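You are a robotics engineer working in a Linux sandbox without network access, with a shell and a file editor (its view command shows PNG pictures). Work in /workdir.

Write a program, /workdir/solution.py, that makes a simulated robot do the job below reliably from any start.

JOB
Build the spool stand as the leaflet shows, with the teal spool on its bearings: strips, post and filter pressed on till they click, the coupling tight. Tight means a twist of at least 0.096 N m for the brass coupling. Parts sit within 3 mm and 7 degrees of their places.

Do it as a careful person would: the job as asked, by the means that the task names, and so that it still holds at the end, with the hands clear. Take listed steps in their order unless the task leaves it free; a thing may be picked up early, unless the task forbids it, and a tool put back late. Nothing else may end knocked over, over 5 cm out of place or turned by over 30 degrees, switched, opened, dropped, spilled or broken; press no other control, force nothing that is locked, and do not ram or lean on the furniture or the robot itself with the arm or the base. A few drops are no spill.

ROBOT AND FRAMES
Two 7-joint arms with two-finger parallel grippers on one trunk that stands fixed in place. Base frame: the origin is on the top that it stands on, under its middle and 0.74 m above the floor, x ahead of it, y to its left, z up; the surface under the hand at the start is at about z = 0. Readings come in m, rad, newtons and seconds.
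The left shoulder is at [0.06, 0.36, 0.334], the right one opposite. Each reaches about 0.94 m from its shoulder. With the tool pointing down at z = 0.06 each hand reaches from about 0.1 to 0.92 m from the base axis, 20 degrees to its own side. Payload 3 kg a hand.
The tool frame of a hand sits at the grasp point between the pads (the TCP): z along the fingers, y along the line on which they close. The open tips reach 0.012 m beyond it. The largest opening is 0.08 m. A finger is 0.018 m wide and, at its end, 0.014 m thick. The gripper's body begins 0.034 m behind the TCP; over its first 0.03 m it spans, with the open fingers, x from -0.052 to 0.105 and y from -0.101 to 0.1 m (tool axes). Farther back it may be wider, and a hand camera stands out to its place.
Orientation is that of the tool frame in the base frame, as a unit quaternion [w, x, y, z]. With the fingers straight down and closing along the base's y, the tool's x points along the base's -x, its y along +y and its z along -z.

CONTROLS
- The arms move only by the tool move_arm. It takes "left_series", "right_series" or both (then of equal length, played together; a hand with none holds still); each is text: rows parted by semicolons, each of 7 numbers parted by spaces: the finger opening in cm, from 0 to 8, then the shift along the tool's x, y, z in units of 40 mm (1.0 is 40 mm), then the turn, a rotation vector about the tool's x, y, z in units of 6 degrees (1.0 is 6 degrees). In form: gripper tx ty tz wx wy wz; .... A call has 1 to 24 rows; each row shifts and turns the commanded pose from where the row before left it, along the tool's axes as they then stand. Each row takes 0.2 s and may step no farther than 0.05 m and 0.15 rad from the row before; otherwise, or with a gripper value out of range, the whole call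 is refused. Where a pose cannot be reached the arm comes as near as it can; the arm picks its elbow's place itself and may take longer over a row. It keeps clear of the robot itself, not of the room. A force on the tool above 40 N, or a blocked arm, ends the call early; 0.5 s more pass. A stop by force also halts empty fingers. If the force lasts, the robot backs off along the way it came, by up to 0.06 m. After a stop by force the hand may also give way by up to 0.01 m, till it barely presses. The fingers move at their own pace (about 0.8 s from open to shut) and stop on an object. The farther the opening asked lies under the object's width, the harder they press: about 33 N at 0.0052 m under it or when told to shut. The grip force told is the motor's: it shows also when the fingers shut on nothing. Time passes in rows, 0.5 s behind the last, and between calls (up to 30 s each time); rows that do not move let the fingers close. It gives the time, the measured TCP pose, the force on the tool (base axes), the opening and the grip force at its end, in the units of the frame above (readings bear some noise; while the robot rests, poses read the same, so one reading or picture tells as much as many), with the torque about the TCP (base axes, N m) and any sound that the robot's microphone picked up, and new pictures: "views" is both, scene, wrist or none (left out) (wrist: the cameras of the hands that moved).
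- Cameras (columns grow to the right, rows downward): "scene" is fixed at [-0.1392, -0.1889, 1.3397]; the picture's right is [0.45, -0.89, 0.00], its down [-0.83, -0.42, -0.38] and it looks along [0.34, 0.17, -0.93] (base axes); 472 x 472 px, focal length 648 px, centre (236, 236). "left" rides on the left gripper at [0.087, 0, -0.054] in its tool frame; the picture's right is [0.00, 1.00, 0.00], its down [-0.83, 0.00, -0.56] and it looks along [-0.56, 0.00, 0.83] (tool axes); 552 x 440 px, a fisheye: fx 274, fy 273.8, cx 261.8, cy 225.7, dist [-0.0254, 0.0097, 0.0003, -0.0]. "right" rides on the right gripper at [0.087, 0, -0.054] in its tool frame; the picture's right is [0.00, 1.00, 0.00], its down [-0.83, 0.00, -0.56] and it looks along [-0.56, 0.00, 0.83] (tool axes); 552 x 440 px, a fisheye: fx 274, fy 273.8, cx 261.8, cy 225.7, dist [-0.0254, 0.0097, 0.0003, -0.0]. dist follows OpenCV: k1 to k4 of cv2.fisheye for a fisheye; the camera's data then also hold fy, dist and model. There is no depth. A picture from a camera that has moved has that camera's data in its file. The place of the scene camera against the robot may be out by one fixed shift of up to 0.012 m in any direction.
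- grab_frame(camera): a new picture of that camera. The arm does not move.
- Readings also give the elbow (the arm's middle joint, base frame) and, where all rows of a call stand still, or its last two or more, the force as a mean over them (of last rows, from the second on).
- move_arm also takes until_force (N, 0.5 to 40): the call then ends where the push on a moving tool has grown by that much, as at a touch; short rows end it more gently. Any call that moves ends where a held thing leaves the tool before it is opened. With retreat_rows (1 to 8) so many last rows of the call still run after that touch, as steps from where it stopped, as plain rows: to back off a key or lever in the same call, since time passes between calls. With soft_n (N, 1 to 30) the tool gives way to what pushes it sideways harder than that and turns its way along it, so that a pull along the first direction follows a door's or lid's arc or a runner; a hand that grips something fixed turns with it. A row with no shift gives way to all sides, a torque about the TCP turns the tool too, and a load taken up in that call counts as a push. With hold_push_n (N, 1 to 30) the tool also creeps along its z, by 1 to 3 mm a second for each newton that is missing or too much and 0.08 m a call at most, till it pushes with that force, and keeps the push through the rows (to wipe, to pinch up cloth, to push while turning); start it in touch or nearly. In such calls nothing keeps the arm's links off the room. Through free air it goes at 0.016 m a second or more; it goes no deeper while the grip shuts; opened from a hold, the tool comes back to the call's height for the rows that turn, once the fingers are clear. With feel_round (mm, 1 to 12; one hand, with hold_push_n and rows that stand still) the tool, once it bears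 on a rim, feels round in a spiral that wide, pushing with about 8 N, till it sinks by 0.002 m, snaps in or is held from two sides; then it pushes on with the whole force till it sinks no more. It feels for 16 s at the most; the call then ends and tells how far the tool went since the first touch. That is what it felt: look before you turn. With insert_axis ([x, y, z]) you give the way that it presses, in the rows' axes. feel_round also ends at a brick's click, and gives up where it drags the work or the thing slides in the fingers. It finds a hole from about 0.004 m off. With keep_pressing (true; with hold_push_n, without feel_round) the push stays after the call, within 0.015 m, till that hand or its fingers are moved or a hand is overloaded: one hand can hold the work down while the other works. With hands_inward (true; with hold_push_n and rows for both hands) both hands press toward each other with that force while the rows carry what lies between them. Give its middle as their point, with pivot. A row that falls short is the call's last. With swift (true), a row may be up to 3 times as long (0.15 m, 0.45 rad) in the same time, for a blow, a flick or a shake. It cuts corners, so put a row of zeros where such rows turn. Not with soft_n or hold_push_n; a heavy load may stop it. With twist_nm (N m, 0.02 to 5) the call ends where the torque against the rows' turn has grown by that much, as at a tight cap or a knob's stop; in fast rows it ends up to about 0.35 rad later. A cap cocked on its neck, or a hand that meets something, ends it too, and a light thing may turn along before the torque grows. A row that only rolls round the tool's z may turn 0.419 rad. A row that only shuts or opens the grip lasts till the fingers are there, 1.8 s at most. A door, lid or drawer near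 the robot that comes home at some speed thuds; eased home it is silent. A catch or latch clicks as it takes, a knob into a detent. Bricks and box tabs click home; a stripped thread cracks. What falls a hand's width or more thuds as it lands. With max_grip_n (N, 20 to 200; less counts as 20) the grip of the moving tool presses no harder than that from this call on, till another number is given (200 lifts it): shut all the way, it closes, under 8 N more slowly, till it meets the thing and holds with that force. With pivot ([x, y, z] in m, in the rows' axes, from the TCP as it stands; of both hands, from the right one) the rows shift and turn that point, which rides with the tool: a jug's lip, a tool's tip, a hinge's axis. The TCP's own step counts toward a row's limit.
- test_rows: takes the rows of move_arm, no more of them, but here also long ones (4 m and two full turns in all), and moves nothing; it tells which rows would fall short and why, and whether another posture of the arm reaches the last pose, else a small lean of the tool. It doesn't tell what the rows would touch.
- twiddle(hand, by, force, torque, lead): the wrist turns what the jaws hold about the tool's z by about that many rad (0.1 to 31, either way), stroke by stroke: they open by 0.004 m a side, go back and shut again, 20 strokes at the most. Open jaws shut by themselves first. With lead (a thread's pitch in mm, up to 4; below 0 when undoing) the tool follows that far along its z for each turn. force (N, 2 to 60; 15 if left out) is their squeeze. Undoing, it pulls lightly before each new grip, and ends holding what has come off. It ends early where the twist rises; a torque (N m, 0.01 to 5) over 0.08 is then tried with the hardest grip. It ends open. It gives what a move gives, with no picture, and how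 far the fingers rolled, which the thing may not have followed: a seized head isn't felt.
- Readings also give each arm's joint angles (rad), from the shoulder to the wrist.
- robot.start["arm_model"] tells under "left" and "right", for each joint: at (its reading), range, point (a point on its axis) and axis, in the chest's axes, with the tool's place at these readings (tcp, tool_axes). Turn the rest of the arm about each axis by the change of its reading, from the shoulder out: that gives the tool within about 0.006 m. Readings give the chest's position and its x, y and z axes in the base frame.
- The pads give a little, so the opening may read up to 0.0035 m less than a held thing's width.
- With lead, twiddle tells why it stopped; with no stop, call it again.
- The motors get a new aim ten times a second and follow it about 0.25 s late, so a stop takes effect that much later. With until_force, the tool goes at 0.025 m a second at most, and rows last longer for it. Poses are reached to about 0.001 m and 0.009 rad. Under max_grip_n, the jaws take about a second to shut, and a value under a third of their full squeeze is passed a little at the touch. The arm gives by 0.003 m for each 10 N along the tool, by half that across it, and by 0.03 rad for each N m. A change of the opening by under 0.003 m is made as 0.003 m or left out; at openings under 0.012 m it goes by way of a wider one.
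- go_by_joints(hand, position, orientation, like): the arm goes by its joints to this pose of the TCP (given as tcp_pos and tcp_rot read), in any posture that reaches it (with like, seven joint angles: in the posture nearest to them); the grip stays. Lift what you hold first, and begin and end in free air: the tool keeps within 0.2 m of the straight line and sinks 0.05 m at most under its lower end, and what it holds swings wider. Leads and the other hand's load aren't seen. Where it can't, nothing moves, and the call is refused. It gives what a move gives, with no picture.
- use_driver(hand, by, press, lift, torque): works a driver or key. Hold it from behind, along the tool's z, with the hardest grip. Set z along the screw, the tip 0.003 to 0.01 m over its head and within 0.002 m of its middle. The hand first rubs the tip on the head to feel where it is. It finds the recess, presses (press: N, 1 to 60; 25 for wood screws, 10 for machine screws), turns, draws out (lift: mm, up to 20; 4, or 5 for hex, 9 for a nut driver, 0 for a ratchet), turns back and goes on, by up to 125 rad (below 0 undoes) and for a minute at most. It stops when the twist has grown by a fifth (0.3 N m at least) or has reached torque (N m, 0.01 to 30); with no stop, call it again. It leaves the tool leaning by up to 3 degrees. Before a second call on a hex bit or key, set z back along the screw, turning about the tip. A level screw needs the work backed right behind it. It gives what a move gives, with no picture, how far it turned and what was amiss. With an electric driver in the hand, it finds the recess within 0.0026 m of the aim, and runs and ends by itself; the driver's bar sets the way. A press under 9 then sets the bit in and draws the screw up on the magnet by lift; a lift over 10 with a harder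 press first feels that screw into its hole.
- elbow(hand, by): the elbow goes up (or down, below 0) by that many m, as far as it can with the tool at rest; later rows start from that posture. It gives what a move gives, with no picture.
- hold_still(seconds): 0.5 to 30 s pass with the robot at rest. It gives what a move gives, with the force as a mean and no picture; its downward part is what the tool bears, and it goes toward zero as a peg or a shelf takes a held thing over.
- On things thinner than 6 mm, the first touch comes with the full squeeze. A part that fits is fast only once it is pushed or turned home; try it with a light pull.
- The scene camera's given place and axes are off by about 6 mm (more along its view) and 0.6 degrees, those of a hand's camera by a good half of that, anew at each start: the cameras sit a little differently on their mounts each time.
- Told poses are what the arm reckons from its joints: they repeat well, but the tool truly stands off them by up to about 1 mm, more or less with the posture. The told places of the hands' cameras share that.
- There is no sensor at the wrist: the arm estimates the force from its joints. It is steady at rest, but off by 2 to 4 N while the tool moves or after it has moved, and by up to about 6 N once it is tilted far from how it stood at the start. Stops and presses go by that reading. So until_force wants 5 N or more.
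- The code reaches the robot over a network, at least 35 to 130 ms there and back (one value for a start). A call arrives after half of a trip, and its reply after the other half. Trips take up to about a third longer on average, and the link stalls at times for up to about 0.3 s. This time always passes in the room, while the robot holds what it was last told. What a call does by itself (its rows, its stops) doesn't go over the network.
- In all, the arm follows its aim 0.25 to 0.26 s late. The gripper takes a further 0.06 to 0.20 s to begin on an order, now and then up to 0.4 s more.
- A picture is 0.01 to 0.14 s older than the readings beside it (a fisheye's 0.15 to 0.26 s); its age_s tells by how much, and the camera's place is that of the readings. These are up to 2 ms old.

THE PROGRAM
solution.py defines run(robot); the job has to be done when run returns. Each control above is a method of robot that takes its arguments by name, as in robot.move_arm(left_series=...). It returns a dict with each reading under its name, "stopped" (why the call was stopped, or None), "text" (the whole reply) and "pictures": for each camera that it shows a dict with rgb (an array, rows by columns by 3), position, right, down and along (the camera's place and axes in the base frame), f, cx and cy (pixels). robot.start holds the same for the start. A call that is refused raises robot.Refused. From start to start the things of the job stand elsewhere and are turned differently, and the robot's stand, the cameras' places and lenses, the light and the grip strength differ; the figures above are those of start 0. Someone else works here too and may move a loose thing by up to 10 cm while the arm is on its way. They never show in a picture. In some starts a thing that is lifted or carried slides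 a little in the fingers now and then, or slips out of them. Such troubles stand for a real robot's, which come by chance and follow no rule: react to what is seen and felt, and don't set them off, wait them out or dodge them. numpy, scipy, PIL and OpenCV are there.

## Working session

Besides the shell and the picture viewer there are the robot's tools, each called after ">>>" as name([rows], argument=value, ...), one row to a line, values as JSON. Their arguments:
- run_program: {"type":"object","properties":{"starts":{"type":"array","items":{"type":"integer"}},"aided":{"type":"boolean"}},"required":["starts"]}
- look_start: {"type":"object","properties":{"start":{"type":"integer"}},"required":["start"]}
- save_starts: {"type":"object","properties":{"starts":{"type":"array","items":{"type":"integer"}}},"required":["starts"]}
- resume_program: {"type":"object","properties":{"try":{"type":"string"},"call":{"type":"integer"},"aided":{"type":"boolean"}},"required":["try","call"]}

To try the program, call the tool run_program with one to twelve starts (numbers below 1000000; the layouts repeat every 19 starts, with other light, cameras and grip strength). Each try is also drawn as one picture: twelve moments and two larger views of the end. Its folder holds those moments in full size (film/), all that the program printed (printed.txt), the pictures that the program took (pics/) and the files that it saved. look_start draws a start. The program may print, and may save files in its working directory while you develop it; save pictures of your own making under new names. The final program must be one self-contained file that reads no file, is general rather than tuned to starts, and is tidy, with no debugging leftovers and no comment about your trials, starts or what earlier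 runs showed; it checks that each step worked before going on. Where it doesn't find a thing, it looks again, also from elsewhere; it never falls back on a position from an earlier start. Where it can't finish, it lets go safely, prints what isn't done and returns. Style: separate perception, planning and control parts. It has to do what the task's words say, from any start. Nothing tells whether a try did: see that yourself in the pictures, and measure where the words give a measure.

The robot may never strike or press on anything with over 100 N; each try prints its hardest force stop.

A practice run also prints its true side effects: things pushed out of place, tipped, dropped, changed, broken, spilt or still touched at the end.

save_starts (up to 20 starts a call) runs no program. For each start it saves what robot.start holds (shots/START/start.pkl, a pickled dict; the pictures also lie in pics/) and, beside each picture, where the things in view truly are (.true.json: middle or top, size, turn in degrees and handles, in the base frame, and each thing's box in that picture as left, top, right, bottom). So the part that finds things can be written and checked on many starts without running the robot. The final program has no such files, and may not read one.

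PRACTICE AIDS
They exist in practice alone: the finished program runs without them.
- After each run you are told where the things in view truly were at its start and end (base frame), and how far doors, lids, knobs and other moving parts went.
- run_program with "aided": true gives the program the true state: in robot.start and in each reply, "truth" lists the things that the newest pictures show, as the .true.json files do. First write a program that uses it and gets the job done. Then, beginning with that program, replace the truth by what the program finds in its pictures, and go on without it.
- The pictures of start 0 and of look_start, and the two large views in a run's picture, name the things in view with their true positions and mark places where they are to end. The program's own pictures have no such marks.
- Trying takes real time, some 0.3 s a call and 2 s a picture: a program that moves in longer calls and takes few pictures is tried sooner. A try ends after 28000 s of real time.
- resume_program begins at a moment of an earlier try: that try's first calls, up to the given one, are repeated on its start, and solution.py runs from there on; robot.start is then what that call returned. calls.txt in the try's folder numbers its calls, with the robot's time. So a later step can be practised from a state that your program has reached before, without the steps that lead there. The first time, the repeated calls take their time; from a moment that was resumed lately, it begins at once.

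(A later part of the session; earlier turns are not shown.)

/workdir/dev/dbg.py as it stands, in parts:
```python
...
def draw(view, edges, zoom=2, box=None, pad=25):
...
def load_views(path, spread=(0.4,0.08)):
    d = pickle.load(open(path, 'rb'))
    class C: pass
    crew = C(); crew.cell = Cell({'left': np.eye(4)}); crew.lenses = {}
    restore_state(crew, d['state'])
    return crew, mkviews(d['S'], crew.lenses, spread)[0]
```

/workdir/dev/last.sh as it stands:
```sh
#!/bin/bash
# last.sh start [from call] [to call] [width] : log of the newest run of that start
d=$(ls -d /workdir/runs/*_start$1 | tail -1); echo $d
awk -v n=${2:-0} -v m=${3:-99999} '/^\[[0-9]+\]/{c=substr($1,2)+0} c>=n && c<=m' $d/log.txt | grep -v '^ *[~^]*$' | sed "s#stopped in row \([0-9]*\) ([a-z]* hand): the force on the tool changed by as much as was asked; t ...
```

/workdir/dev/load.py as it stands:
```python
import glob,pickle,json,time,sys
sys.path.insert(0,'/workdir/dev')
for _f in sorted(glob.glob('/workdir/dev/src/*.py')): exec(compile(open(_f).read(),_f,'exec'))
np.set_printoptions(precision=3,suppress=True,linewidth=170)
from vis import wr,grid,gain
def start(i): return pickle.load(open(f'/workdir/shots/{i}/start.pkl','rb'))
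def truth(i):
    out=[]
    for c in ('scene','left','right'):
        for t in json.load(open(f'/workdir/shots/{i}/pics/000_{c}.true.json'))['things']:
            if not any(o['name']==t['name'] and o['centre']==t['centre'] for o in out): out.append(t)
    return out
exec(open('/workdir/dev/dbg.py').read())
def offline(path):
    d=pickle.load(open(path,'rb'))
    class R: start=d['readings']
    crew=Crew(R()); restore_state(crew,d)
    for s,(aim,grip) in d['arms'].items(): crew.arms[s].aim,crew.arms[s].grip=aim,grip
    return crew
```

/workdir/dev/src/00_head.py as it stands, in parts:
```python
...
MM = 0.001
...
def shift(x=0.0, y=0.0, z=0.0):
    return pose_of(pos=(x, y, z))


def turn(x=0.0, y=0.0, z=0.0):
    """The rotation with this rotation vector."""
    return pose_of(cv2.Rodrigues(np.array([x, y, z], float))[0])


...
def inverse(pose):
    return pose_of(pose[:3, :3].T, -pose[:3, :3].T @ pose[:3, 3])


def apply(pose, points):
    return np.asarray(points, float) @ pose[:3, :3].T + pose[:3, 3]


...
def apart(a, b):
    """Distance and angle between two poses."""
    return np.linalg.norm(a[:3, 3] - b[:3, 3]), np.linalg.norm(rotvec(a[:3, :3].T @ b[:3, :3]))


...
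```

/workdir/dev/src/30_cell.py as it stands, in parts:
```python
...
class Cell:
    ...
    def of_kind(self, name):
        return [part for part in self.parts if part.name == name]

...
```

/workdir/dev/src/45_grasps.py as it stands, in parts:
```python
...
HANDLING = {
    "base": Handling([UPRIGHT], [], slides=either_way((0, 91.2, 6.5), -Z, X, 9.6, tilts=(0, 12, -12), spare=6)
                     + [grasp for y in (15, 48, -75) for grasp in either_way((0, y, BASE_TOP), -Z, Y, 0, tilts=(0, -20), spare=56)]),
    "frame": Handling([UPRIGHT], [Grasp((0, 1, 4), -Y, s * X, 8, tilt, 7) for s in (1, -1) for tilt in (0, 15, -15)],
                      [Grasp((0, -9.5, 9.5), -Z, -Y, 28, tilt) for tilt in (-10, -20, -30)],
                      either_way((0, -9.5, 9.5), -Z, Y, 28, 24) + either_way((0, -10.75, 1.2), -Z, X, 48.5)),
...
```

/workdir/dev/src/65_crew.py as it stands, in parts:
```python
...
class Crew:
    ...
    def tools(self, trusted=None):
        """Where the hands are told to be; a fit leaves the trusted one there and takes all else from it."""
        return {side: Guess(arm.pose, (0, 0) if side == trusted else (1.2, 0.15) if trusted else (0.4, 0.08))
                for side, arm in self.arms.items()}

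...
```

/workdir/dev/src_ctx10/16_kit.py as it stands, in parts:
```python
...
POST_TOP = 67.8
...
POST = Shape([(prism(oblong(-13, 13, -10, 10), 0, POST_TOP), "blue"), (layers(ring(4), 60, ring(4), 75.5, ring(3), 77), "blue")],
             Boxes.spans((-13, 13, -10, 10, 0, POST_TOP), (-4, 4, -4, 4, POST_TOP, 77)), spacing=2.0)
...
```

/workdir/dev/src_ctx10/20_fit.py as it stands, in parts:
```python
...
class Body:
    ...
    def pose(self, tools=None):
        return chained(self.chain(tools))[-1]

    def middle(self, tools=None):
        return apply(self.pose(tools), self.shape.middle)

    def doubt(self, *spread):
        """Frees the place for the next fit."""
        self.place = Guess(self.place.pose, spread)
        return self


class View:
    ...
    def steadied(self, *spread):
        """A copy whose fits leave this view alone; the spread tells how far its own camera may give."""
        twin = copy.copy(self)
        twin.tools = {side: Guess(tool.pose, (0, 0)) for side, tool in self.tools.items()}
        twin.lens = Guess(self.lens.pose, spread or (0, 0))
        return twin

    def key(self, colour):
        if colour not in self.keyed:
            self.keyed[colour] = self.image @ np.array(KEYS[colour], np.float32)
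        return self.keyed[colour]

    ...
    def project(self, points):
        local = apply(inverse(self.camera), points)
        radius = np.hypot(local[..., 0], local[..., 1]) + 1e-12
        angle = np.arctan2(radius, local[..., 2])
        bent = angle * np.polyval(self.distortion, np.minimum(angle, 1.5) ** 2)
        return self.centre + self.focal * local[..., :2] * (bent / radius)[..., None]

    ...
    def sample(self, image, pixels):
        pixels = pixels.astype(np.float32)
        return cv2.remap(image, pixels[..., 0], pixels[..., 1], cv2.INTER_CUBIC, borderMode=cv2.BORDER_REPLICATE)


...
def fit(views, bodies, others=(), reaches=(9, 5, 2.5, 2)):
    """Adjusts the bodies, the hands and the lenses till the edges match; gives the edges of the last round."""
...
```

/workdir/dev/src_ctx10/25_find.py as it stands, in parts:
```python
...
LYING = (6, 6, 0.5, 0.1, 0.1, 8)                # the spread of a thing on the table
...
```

View /workdir/runs/067_start7/film.png

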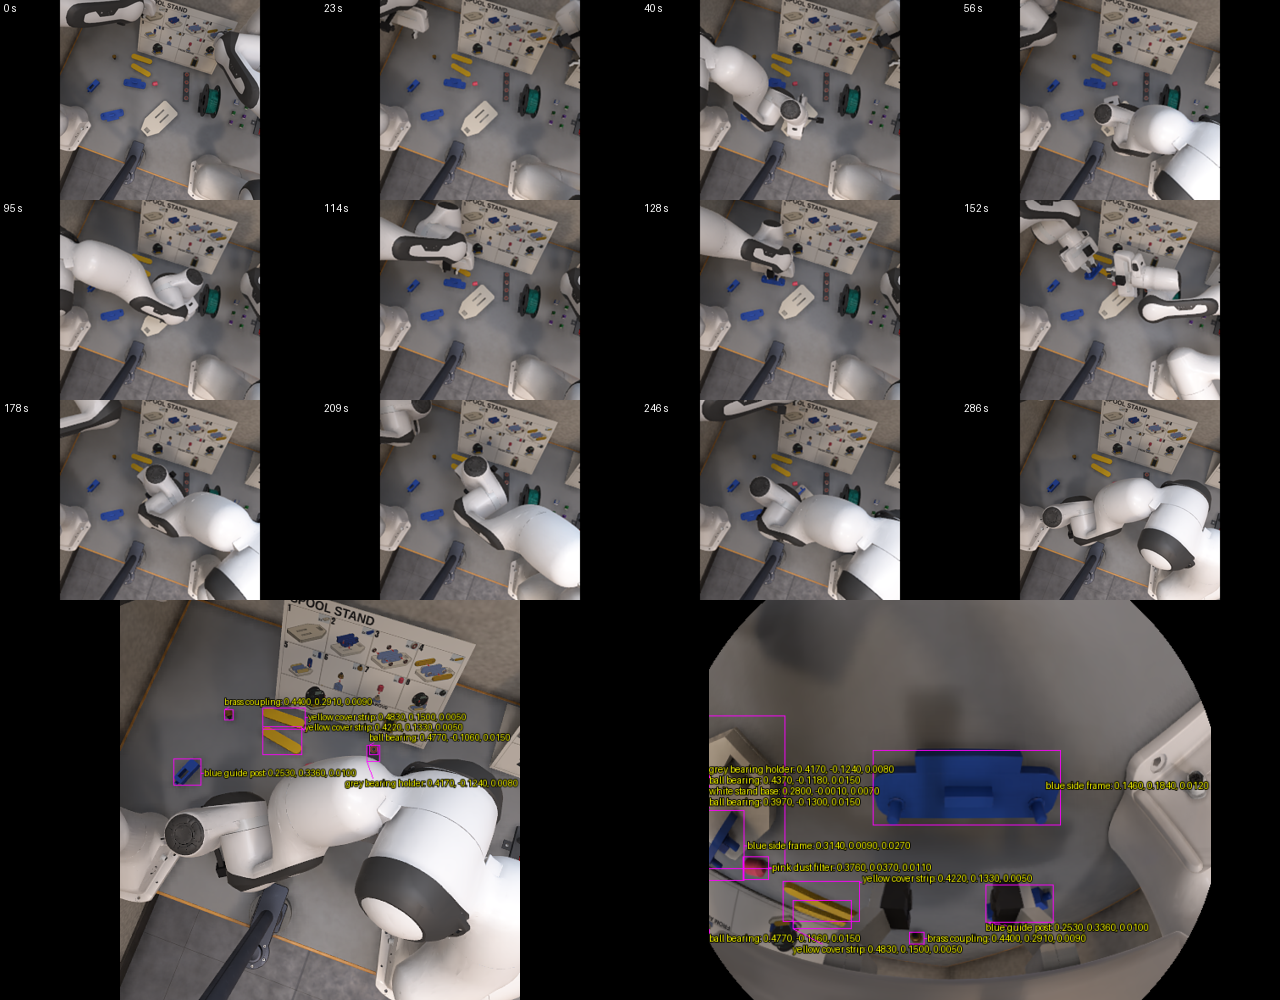

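```bash
cd /workdir; dev/last.sh 2 664 812 190 | grep -v -E 'go_b|CHECK' | awk '!/move/ || /STOP|max_grip/' | cut -c1-190 | head -70
```

```text
/workdir/runs/067_start2
[665] >> do_step ('post',)
[665] >> pick_up post left tilt-20 c0.1
[666] t=826.6 move l [281.1 18.1 84.9] F [-1.1 -0.3 -1.9] w44.9 g0 {'max_grip_n': 200} 
[676] fit po 0.77 n124 [-2.4 -0.7 -0.3 -0. 0. 0.3]
[676] err post[-0.8 -0.5 -0.4]
[676] fit
[676] fit po 0.80 n124 [-0.3 -0.4 -0.2 -0. 0. -0.]
[676] TROUBLE the post lies the other way round @ come_down:2196<pick_up:2205
[676] >> back_off
[678] >> review
[678] >> look_at 
[686] revise base [0.00 0.00 0.00] r[0. 0. 0.]
[686] >> look_at 
[695] revise base [-1.76 0.64 -0.03] r[0. 0. 1.32]
[695] >> do_step ('post',)
[695] >> pick_up post left tilt-28 c0.1
[696] t=865.2 move l [352.4 26.3 133.3] F [0.1 -0.9 -0.1] w44.9 g0 {'max_grip_n': 200} 
[703] fit po 0.91 n112 [-0.6 -1. 0.2 -0. 0. -0.4]
[703] err post[-7.7 -8.4 -0.9]
[703] fit
[703] fit po 0.92 n112 [0. 0.1 0. -0. 0. 0.]
[706] fit po 0.92 n112 [0.4 -0.9 0.1 -0. 0. -0.5]
[706] err post[-7.6 -9.1 -0.8]
[708] t=880.3 move l [592.6 257.1 17.4] F [-1.5 0.4 1.2] w25.7 g31 {'max_grip_n': 200} 
[712] fit po 0.48 n61 [0.7 -0. -2.1 -1.4 0.1 0.7]
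[712] fit po 0.49 n63 [4.5 0. -4.7 -0.8 0.7 0.4]
[712] fit po 0.48 n63 [4.4 -0.1 -4.9 -0.6 1. 0.3]
[712] fit po 0.48 n61 [0.8 -0. -2.2 -1.5 0.2 0.8]
[712] err post[-10.6 -5.3 1.]
[712] >> lay post 
[719] t=894.2 move l [301.5 135.6 17.7] F [-2. -0.1 1.7] w45.5 g0 {'max_grip_n': 200} 
[723] fit po 0.11 n112 [1. 2. 0. -0. 0. 1.8]
[723] fit po 0.95 n112 [-6.9 5.2 -0.3 0. -0. 24.9]
[723] fit po 0.95 n112 [-7. 5. -0.1 0. -0. 24.9]
[723] fit po 0.95 n112 [-7. 5.1 -0.3 0. -0. 24.9]
[723] err post[-3.8 -10.6 -0.3]
[723] >> pick_up post right tilt-28 c0.4
[724] t=899.2 move r [544. -471.9 450.4] F [-1.1 0.4 1.2] w33.7 g0 {'max_grip_n': 200} 
[733] fit po 0.94 n112 [-0.3 -0. -0.2 0. -0. -0.]
[733] err post[-4. -10.6 -0.5]
[733] fit
[733] fit po 0.94 n112 [-0. -0. -0. 0. -0. -0.]
[736] fit po 0.98 n112 [0.2 -0.1 0.3 -0. 0. 0.]
[736] err post[-3.8 -10.7 -0.2]
[738] t=917.2 move r [299.9 132.4 17.4] F [-0.5 1.2 1.1] w25.4 g32 {'max_grip_n': 200} 
[742] fit po 0.90 n67 [-1.2 0. 0.3 0.2 -0.2 -0.2]
[742] err post[-4.1 -11.7 -0.2]
[742] >> hand_over post tilt15 [3. 0. 66.]
[743] t=922.0 move l [423.8 378.9 515.6] F [-0.6 -3. -0.1] w27.7 g0 {'max_grip_n': 200} 
[754] fit po 0.91 n160 [2. -0. -1.4 0. 0.3 0.3] r[-0.7 -0.4 -0.2]
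[754] err post[4.8 5.5 5.]
[758] fit po 0.92 n161 [-0.1 -0. 0.1 -0.2 -0.1 0.1] r[-0.6 -0.2 0.]
[758] err post[4.9 5.6 5.3]
[760] t=942.5 move l [396.1 63.7 232.4] F [-1.5 1.4 -0.4] w19.1 g32 {'max_grip_n': 200} 
[761] t=943.6 move r [373.2 29.8 210.2] F [-0.7 0.5 1.6] w37.6 g0 {'max_grip_n': 200} 
[766] fit po 0.98 n197 [-0.6 -0.1 0.2 0.4 0.2 -0.2] r[-1.2 -1.1 -0.4]
[766] err post[4.5 5.1 5.2]
[766] >> bring ('post',) left tilt15 c0.1
[774] fit ba 0.87 n121 [-0.6 1.3 -0.1 0. -0. 0.2] fr 0.89 n87 [0.1 0. 0. 0. 2.8 -0.1] fr 0.69 n89 [-0.1 -0.1 -0. 0. -2.6 0.] be 0.00 n0 be 0.00 n0 be 0.00 n0 be 0.00 n0 po 0.84 n96 [-0.3 -0.
[774] err base[-0.4 0.6 -0.1] frame[-0.9 -0.4 0.1] frame[-0.9 0.3 0.1] bearing[-0.2 1.6 0.8] bearing[-0.9 1.2 0.8] bearing[-0.5 -1.9 0.8] bearing[0.1 -1.2 0.8] post[-0. -0.9 8.7]
[777] fit ba 0.92 n97 [0.4 -0.1 -0. -0. -0. -0.] fr 0.91 n87 [0.1 -0.1 0.1 0.1 2.6 -0.1] fr 0.87 n67 [-0.1 -0.1 -0. 0.1 -2.6 -0.] be 0.00 n0 be 0.00 n0 be 0.00 n0 be 0.00 n0 po 0.91 n96 [0. 
[777] err base[0. 0.5 -0.1] frame[-0.6 -0.5 0.2] frame[-0.5 0.2 0.1] bearing[0.1 1.5 0.9] bearing[-0.7 1.2 0.9] bearing[-0.2 -1.9 0.7] bearing[0.5 -1.4 0.8] post[0.2 -1.2 8.6]
[783] t=969.7 move l [443.7 24.2 77.8] F [-1. -0.6 4.2] w19.1 g32 {'until_force': 6} STOP4
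[786] fit ba 0.92 n99 [-0.1 0.1 -0. 0. -0. 0.] fr 0.90 n87 [0.1 -0. 0.1 0.1 2.8 0.] fr 0.85 n67 [-0.1 -0.1 -0. 0.1 -2.5 -0.] be 0.00 n0 be 0.00 n0 be 0.00 n0 be 0.00 n0 po 0.84 n96 [0.1 0. 0
[786] err base[-0.1 0.6 -0.1] frame[-0.6 -0.4 0.1] frame[-0.6 0.3 0.1] bearing[0. 1.6 0.8] bearing[-0.7 1.1 0.8] bearing[-0.3 -1.9 0.7] bearing[0.4 -1.4 0.8] post[0.3 -1.2 8.5]
[792] t=977.5 move l [443.9 24.2 77.8] F [-2.3 -0.2 2.4] w19.1 g32 {'until_force': 6} STOP4
[795] fit ba 0.90 n99 [0.1 0.2 0. -0. -0. 0.] fr 0.87 n87 [0.1 -0.1 0.1 0.1 2.6 0.1] fr 0.85 n67 [-0.1 -0. -0. 0.1 -2.6 -0.1] be 0.00 n0 be 0.00 n0 be 0.00 n0 be 0.00 n0 po 0.84 n96 [-0. -0.
[795] err base[0.1 -0.2 -0.1] frame[0.5 -0.2 0.2] frame[-0.4 0.5 0.] bearing[0.1 2. 0.9] bearing[-0.5 1.4 0.8] bearing[-0.1 -1.6 0.6] bearing[0.6 -1.1 0.8] post[0.1 -0.4 8.4]
[801] t=985.2 move l [443.3 24.5 77.9] F [-0.8 -1.9 2.7] w19.1 g32 {'until_force': 6} STOP4
```

```bash
cd /workdir; export OMP_NUM_THREADS=1 OPENBLAS_NUM_THREADS=1; cat dev/fits.py | head -20; cat > tmp/t.py <<'E'
exec(open('/workdir/dev/load.py').read())
ims=[]
for tag in ('0676_left','0703_left','0723_left','0733_right'):
    crew,V=load_views(f'runs/067_start2/fits/{tag}.pkl'); v=V[0]; post=crew.cell.of_kind('post')[0]
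    e=fit([v.steadied()],[post.doubt(*LYING)],crew.cell.parts,(2,)); P=v.project(apply(post.pose(v.tools),POST.corners)); c=P.mean(0).astype(int)
    box=(max(c[0]-90,0),max(c[1]-90,0),c[0]+90,c[1]+90)
    ims+=[draw(v,[],380,box),draw(v,e,380,box)]
ims=[cv2.resize(i,(380,380)) for i in ims]
cv2.imwrite('tmp/a.png',np.vstack([np.hstack(ims[0::2]),np.hstack(ims[1::2])])[...,::-1])
E
python3 tmp/t.py
```

```text
# fits.py call call ... : montage of the newest run's fit overlays -> tmp/a.png
import sys,glob,cv2,os
sys.path.insert(0,'/workdir/dev')
from vis import *
d=os.environ.get('RUN') and glob.glob('/workdir/runs/'+os.environ['RUN']+'*')[0] or sorted(glob.glob('/workdir/runs/*'))[-1]
S=int(os.environ.get('S',460))
ims=[]
for a in sys.argv[1:]:
    lo,hi=(a.split('-')*2)[:2]
    for f in sorted(glob.glob(d+'/fits/*.png')):
        if int(lo)<=int(os.path.basename(f)[:4])<=int(hi):
            im=cv2.imread(f)[...,::-1]; k=S/max(im.shape[:2]); im=cv2.resize(im,None,fx=k,fy=k,interpolation=cv2.INTER_AREA)
            im=gain(im,99.5) if im.max()<200 else im
            im=np.ascontiguousarray(im); cv2.putText(im,os.path.basename(f)[:6],(3,14),0,0.5,(255,255,255),1); ims.append(im)
wr('a.png',grid(ims,min(len(ims),int(os.environ.get('N',3)))))
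```

View /workdir/tmp/a.png

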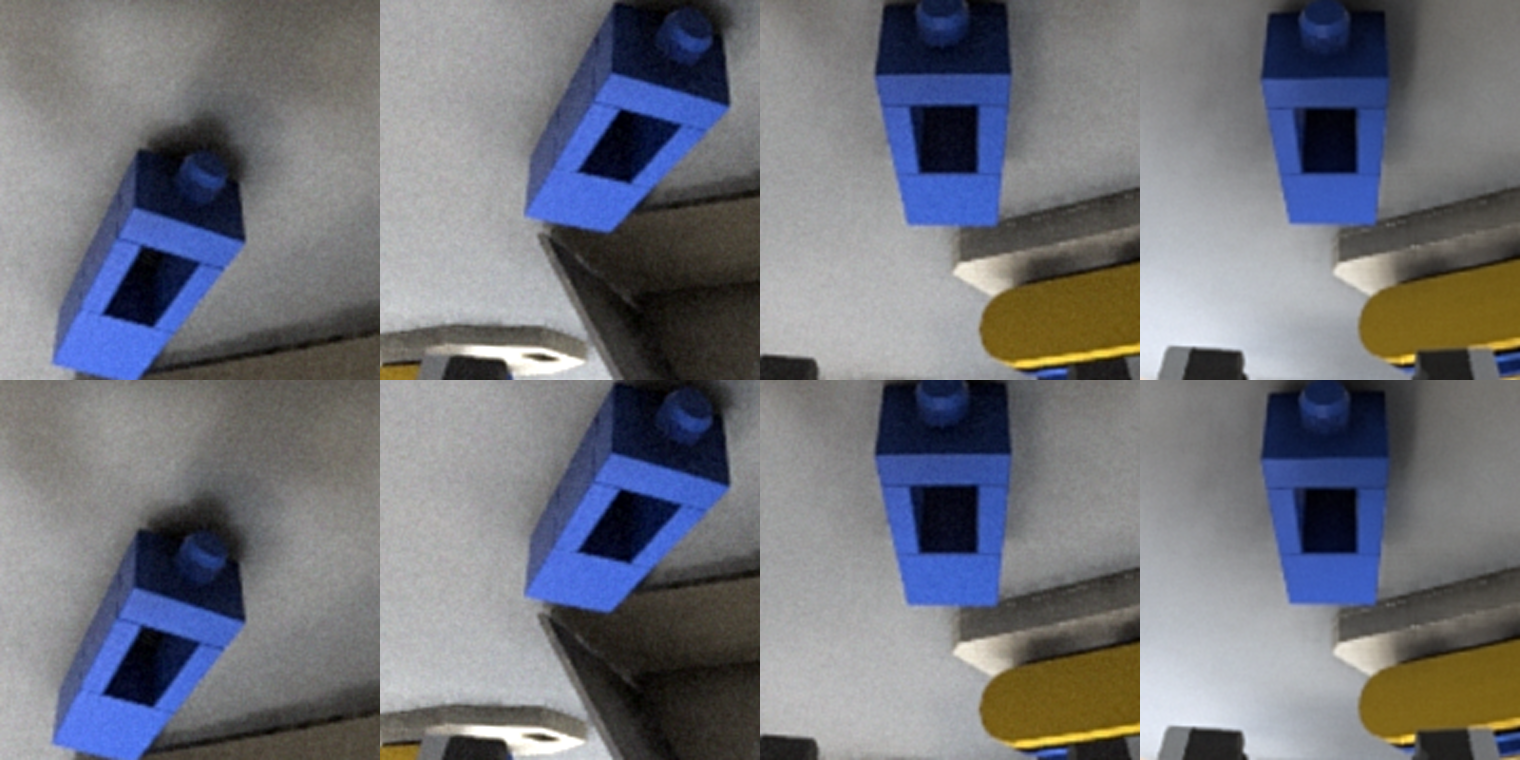

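```bash
cd /workdir; export OMP_NUM_THREADS=1 OPENBLAS_NUM_THREADS=1; cat > tmp/t.py <<'E'
exec(open('/workdir/dev/load.py').read())
for tag in ('0703_left','0723_left','0733_right'):
    crew,V=load_views(f'runs/067_start2/fits/{tag}.pkl'); v=V[0]; post=crew.cell.of_kind('post')[0]
    if post.carrier: print('held'); continue
    T=post.pose()@shift(z=POST_TOP*MM)@turn(y=np.pi)
    xs=np.arange(-16,16.1,.25); zs=np.arange(-4,72,.25)
    P=apply(T,np.stack(np.broadcast_arrays(xs[None],np.sign(T[2,1])*10,zs[:,None]),-1)*MM)
    K=v.sample(v.key('blue'),v.project(P)); lit=K>0.6*np.percentile(K,80)
    col=lit[:,62:67].mean(1)>.5; row=lit[(zs>45)&(zs<52)].mean(0)>.5
    print(tag,'z',zs[1:][np.diff(col)!=0],'x',xs[1:][np.diff(row)!=0])
E
python3 tmp/t.py; dev/last.sh 6 1000 1037 200 | grep -v -E 'go_b|CHECK|move' | cut -c1-230 | head -30; dev/last.sh 8 1170 1180 200 | grep -v -E 'CHECK|move' | cut -c1-230 | head -14
```

```text
0703_left z [ 0.25 30.75 59.   69.  ] x [-12.75  -6.75   7.25  13.5 ]
0723_left z [ 0.5  30.75 59.5  68.  ] x [-12.75  -7.     7.25  12.75]
0733_right z [ 0.25 30.5  59.5  68.  ] x [-12.5   -7.     7.    12.75]
/workdir/runs/067_start6
[1001] fit sp 0.72 n102 [-0.1 0.2 0.1 0. -0. 0.2]
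[1001] err spool[0.3 -0.1 -0.6]
[1007] fit sp 0.61 n74 [0.2 0.1 0.7 0.3 -0. 0.1]
[1007] fit sp 0.15 n74 [-0.6 0.1 1.6 0.1 -2.6 0.2]
[1007] fit sp 0.34 n70 [-0.5 0. 0.4 -0.1 0.9 0.2]
[1007] fit sp 0.59 n74 [0.2 0.1 0.7 0.3 -0. 0.1]
[1007] err spool[0.1 -0.3 -0.5]
[1007] >> bring ('spool',) right tilt20 c0.3
[1013] fit ba 0.00 n0 [0. 0. 0. 0. 0. 0.] fr 0.00 n0 [0.1 -0.1 -0. 0. 2.9 0.1] fr 0.00 n0 [-0.1 -0. -0. 0. -2.5 0.] be 0.00 n0 be 0.00 n0 be 0.00 n0 be 0.00 n0 po 0.00 n0 [0. -0. 0. -0. 0. 0.] sp 0.64
[1013] fit ba 0.00 n0 [0. 0. 0. 0. 0. 0.] fr 0.00 n0 [0.1 -0.1 -0. 0. 2.9 0.1] fr 0.00 n0 [-0.1 -0. -0. 0. -2.5 0.] be 0.00 n0 be 0.00 n0 be 0.00 n0 be 0.00 n0 po 0.00 n0 [0. -0. 0. -0. 0. 0.]
[1013] fit ba 0.00 n0 [0. 0. 0. 0. 0. 0.] fr 0.00 n0 [0.1 -0.1 -0. 0. 2.9 0.1] fr 0.00 n0 [-0.1 -0. -0. 0. -2.5 0.] be 0.00 n0 be 0.00 n0 be 0.00 n0 be 0.00 n0 po 0.00 n0 [0. -0. 0. -0. 0. 0.]
[1013] fit ba 0.00 n0 [0. 0. 0. 0. 0. 0.] fr 0.00 n0 [0.1 -0.1 -0. 0. 2.9 0.1] fr 0.00 n0 [-0.1 -0. -0. 0. -2.5 0.] be 0.00 n0 be 0.00 n0 be 0.00 n0 be 0.00 n0 po 0.00 n0 [0. -0. 0. -0. 0. 0.] sp 0.64
[1013] fit sp 0.43 n74 [-0.2 -0.1 0.3 -0.4 1.7 0.4]
[1013] fit sp 0.14 n74 [-1.2 -0. 0.6 -0.4 -0.2 0.3]
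[1013] fit ba 0.00 n0 [0. 0. 0. 0. 0. 0.] fr 0.00 n0 [0.1 -0.1 -0. 0. 2.9 0.1] fr 0.00 n0 [-0.1 -0. -0. 0. -2.5 0.] be 0.00 n0 be 0.00 n0 be 0.00 n0 be 0.00 n0 po 0.00 n0 [0. -0. 0. -0. 0. 0.] sp 0.64
[1013] TROUBLE the base is not where it should be @ sight:2083<sight:2418<bring:2410<_brought:2855<do_step:2672
[1013] >> back_off
[1013] >> review
[1013] >> look_at 
[1021] revise base [0.95 -0.48 -0.01] r[0. 0. -1.08]
[1021] >> look_at 
[1028] revise base [1.14 -0.53 -0.06] r[0. -0.01 6.76]
[1028] >> do_step ('spool',)
[1028] >> bring ('spool',) right tilt20 c0.8
[1036] fit ba 0.00 n0 [0. 0. 0. 0. 0. 0.] fr 0.00 n0 [0. -0. -0. 0. 0.3 0.] fr 0.00 n0 [-0. -0. -0. -0. -0.3 0.] be 0.00 n0 be 0.00 n0 be 0.00 n0 be 0.00 n0 po 0.00 n0 [0. 0. -0. 0. 0. 0.] sp 0.59 n74
[1036] fit ba 0.00 n0 [0. 0. 0. 0. 0. 0.] fr 0.00 n0 [0. -0. -0. 0. 0.3 0.] fr 0.00 n0 [-0. -0. -0. -0. -0.3 0.] be 0.00 n0 be 0.00 n0 be 0.00 n0 be 0.00 n0 po 0.00 n0 [0. 0. -0. 0. 0. 0.]
[1036] fit ba 0.00 n0 [0. 0. 0. 0. 0. 0.] fr 0.00 n0 [0. -0. -0. 0. 0.3 0.] fr 0.00 n0 [-0. -0. -0. -0. -0.3 0.] be 0.00 n0 be 0.00 n0 be 0.00 n0 be 0.00 n0 po 0.00 n0 [0. 0. -0. 0. 0. 0.]
[1036] fit ba 0.00 n0 [0. 0. 0. 0. 0. 0.] fr 0.00 n0 [0. -0. -0. 0. 0.3 0.] fr 0.00 n0 [-0. -0. -0. -0. -0.3 0.] be 0.00 n0 be 0.00 n0 be 0.00 n0 be 0.00 n0 po 0.00 n0 [0. 0. -0. 0. 0. 0.] sp 0.59 n74
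[1036] fit sp 0.10 n72 [-1. 0. 0.9 -0.3 2.5 0.1]
/workdir/runs/067_start8
[1173] fit sp 0.65 n74 [0.1 0.1 0.1 0.4 0.1 -0.2]
[1173] fit sp 0.25 n77 [-0.5 0.1 0.5 0.3 2.2 -0.1]
[1173] fit sp 0.53 n76 [-0.2 0. 0.5 0.3 -3.1 -0.1]
[1173] fit sp 0.64 n74 [0.1 0.1 0.2 0.4 0.1 -0.2]
[1173] err spool[0.4 -0.2 -1.1]
[1173] >> bring ('spool',) left tilt20 c0.2
[1174] t=1543.7 go_b l [288.7 49.1 261.9] F [0.3 0.1 -3.9] w56.0 g29 stops so far: 1, the hardest at 40 N
[1175] t=1544.6 go_b l [300.6 95.8 232.8] F [1.6 0.3 -3.2] w56.0 g29 stops so far: 1, the hardest at 40 N
[1178] fit ba 0.00 n0 [0.1 -0. -0. 0. 0. 0.] fr 0.00 n0 [0. -0. -0. 0. 2.1 -0.] fr 0.00 n0 [-0.1 -0.1 0. 0. -2.5 0.1] be 0.00 n0 be 0.00 n0 be 0.00 n0 be 0.00 n0 po 0.00 n0 [-0. 0. 0. -0. -0. -0.] sp 
[1178] fit ba 0.00 n0 [0.2 -0.1 -0. 0. 0. 0.] fr 0.00 n0 [0. -0. -0. 0. 2.1 -0.] fr 0.00 n0 [-0.1 -0.1 0. 0. -2.5 0.1] be 0.00 n0 be 0.00 n0 be 0.00 n0 be 0.00 n0 po 0.00 n0 [-0. 0. 0. -0. -0. -0.]
[1178] fit ba 0.00 n0 [0.2 -0.1 -0. 0. 0. 0.] fr 0.00 n0 [0. -0. -0. 0. 2.1 -0.] fr 0.00 n0 [-0.1 -0.1 0. 0. -2.5 0.1] be 0.00 n0 be 0.00 n0 be 0.00 n0 be 0.00 n0 po 0.00 n0 [-0. 0. 0. -0. -0. -0.]
[1178] fit ba 0.00 n0 [0.1 -0. -0. 0. 0. 0.] fr 0.00 n0 [0. -0. -0. 0. 2.1 -0.] fr 0.00 n0 [-0.1 -0.1 0. 0. -2.5 0.1] be 0.00 n0 be 0.00 n0 be 0.00 n0 be 0.00 n0 po 0.00 n0 [-0. 0. 0. -0. -0. -0.] sp 
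[1178] fit sp 0.16 n75 [-0.8 -0. 0.8 -0.2 -0.1 0.1]
```

```bash
cd /workdir; dev/last.sh 8 69 90 200 | grep -v -E 'go_b|CHECK' | cut -c1-170 | head -24; grep -m1 -B3 'stops so far' runs/067_start8/log.txt | sed 's/  */ /g' | cut -c1-330; grep -E '>> (do_step|pick_up|lay|hand_over|slide)' runs/067_start8/log.txt | sed 's/  */ /g; s/>> //' | tr '\n' ';' | cut -c1-2200
```

```text
/workdir/runs/067_start8
[69] t=111.3 move l [207.4 243.9 89.3] F [0.5 0.8 -1.6] w48.1 g0 
[71] fit fr 1.00 n96 [1.7 0.2 0.3 -0. 0. -0.]
[71] err frame[0.4 0.2 0.1]
[72] t=113.4 move l [209.1 243.7 49.6] F [-2.1 0.9 -2.3] w48.1 g0 
[74] fit fr 0.98 n84 [0. -0.4 0.4 -0. 0. 0.1]
[74] err frame[0.4 -0.3 0.5]
[75] t=116.3 move l [210.2 243.6 25.4] F [-0.3 -0.6 -1.6] w48.1 g0 {'until_force': 10} 
[76] t=117.7 move l [210.4 243.1 26.3] F [-0.7 0.9 0.1] w0.0 g0 {'max_grip_n': 200} stopped in row 1 (left hand): the force on the tool passed its limit at 40 N (the read
[76] TROUBLE the left hand is shut and empty @ check_grip:1917<play:1934<set_grip:1960<grip:2179<pick_up:2206
[76] >> back_off
[77] t=118.6 move l [210.4 243.1 26.2] F [-0.4 0.6 -0.5] w7.9 g0 {'max_grip_n': 200} stops so far: 1, the hardest at 40 N
[78] t=120.0 move l [209.5 243.3 41.8] F [-0.4 0.7 -2.] w7.9 g0 stops so far: 1, the hardest at 40 N
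[79] t=120.9 move l [209.3 244.8 89.6] F [0.1 0.1 -1.1] w7.9 g0 stops so far: 1, the hardest at 40 N
[79] >> review
[79] >> look_at 
[82] t=124.5 move l [214.4 236. 250.8] F [1.3 -0.6 -1.3] w7.9 g0 stops so far: 1, the hardest at 40 N
[85] t=126.8 move l [249.1 297.5 270.6] F [1.2 1.7 -2.5] w7.9 g0 stops so far: 1, the hardest at 40 N
[87] LOSE frame [0.202 0.252 0.012]
[87] enter frame [191.79 268.25 -0.03] r[0. -0. -54.22]
[87] revise base [-0.37 -0.33 0.01] r[-0.01 -0.01 0.09]
[87] >> look_at 
[90] t=132.3 move l [313.4 123.1 170.9] F [-0.2 -1.8 -2.4] w7.9 g0 stops so far: 1, the hardest at 40 N
[74] fit fr 0.98 n84 [ 0. -0.4 0.4 -0. 0. 0.1]
[74] err frame[ 0.4 -0.3 0.5]
[75] t=116.3 move l [210.2 243.6 25.4] F [-0.3 -0.6 -1.6] w48.1 g0 {'until_force': 10} 
[76] t=117.7 move l [210.4 243.1 26.3] F [-0.7 0.9 0.1] w0.0 g0 {'max_grip_n': 200} stopped in row 1 (left hand): the force on the tool passed its limit at 40 N (the readings are from after the stop); the commanded pose is now the measured one stops so far: 1, the hardest at 40 N
[45] slide base left tilt0 c0.0 ;[63] do_step ('frame', 1);[63] pick_up frame left tilt45 c0.1;[95] do_step ('frame', 1);[95] pick_up frame right tilt-20 c0.3;[112] lay frame ;[125] pick_up frame left tilt-30 c0.2;[143] hand_over frame tilt-15 [ 3. 15. 4.];[188] do_step ('frame', -1);[188] pick_up frame right tilt-28 c0.3;[206] lay frame ;[216] pick_up frame right tilt-10 c0.1;[234] hand_over frame tilt15 [-3. 15. 4.];[279] do_step ('bearing', 1, 1);[279] pick_up bearing left tilt0 c0.1;[297] hand_over bearing tilt-20 [ 0. 4. -9.];[360] do_step ('bearing', 1, -1);[360] pick_up bearing right tilt-24 c0.1;[378] hand_over bearing tilt-30 [ 0. 5. -11.];[458] do_step ('bearing', -1, 1);[458] pick_up bearing left tilt0 c0.1;[481] hand_over bearing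 tilt-20 [ 0. 4. -9.];[535] do_step ('bearing', -1, -1);[535] pick_up bearing left tilt0 c0.1;[554] hand_over bearing tilt-30 [ 0. 5. -11.];[607] do_step ('strip', 1);[607] pick_up strip right tilt-15 c0.1;[624] hand_over strip tilt30.5 [-48. 21. 4.];[699] do_step ('strip', -1);[699] pick_up strip left tilt35 c0.3;[720] lay strip ;[730] pick_up strip left tilt-28 c0.0;[746] hand_over strip tilt-30.5 [-48. 21. 4.];[816] do_step ('post',);[816] pick_up post right tilt-15 c0.3;[840] hand_over post tilt0 [ 0. 0. 64.];[891] do_step ('coupling',);[891] pick_up coupling left tilt-20 c0.1;[909] lay coupling ;[921] pick_up coupling left tilt-28 c0.0;[936] lay coupling ;[945] pick_up coupling left tilt-20 c0.1;[960] hand_over coupling tilt0.0 [ 0. 0. 18.];[1058] do_step ('filter',);[1058] pick_up filter left tilt-20 c0.4;[1081] do_step ('filter',);[1081] pick_up filter left tilt-20 c0.9;[1100] hand_over filter tilt0.0 [ 0. 0. 24.];[1153] do_step ('spool',);[1153] pick_up spool left tilt20 c0.2;
```

```bash
cd /workdir; export OMP_NUM_THREADS=1 OPENBLAS_NUM_THREADS=1; cat > tmp/t.py <<'E'
exec(open('/workdir/dev/load.py').read())
crew,V=load_views('runs/067_start8/fits/0074_left.pkl'); v=V[0]
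fr=min(crew.cell.of_kind('frame'),key=lambda p:np.linalg.norm(p.middle()-v.tools['left'].pose[:3,3]))
T=inverse(fr.pose())@shift(z=-0.025)@v.tools['left'].pose; print(T.round(3))
for k,g in enumerate(HANDLING['frame'].spares):
    if apart(T,g.pose)[1]<.05: print(k,g.tilt,g.width,g.opening,g.pose[:3,3])
E
python3 tmp/t.py; RUN=067_start8 S=500 python3 dev/fits.py 74
```

```text
[[-0.291 -0.914 -0.283  0.003]
 [-0.646  0.406 -0.646 -0.002]
 [ 0.705 -0.005 -0.709  0.024]
 [ 0.     0.     0.     1.   ]]
49 45 0.028 0.04755438950434004 [ 0.003 -0.002  0.024]
```

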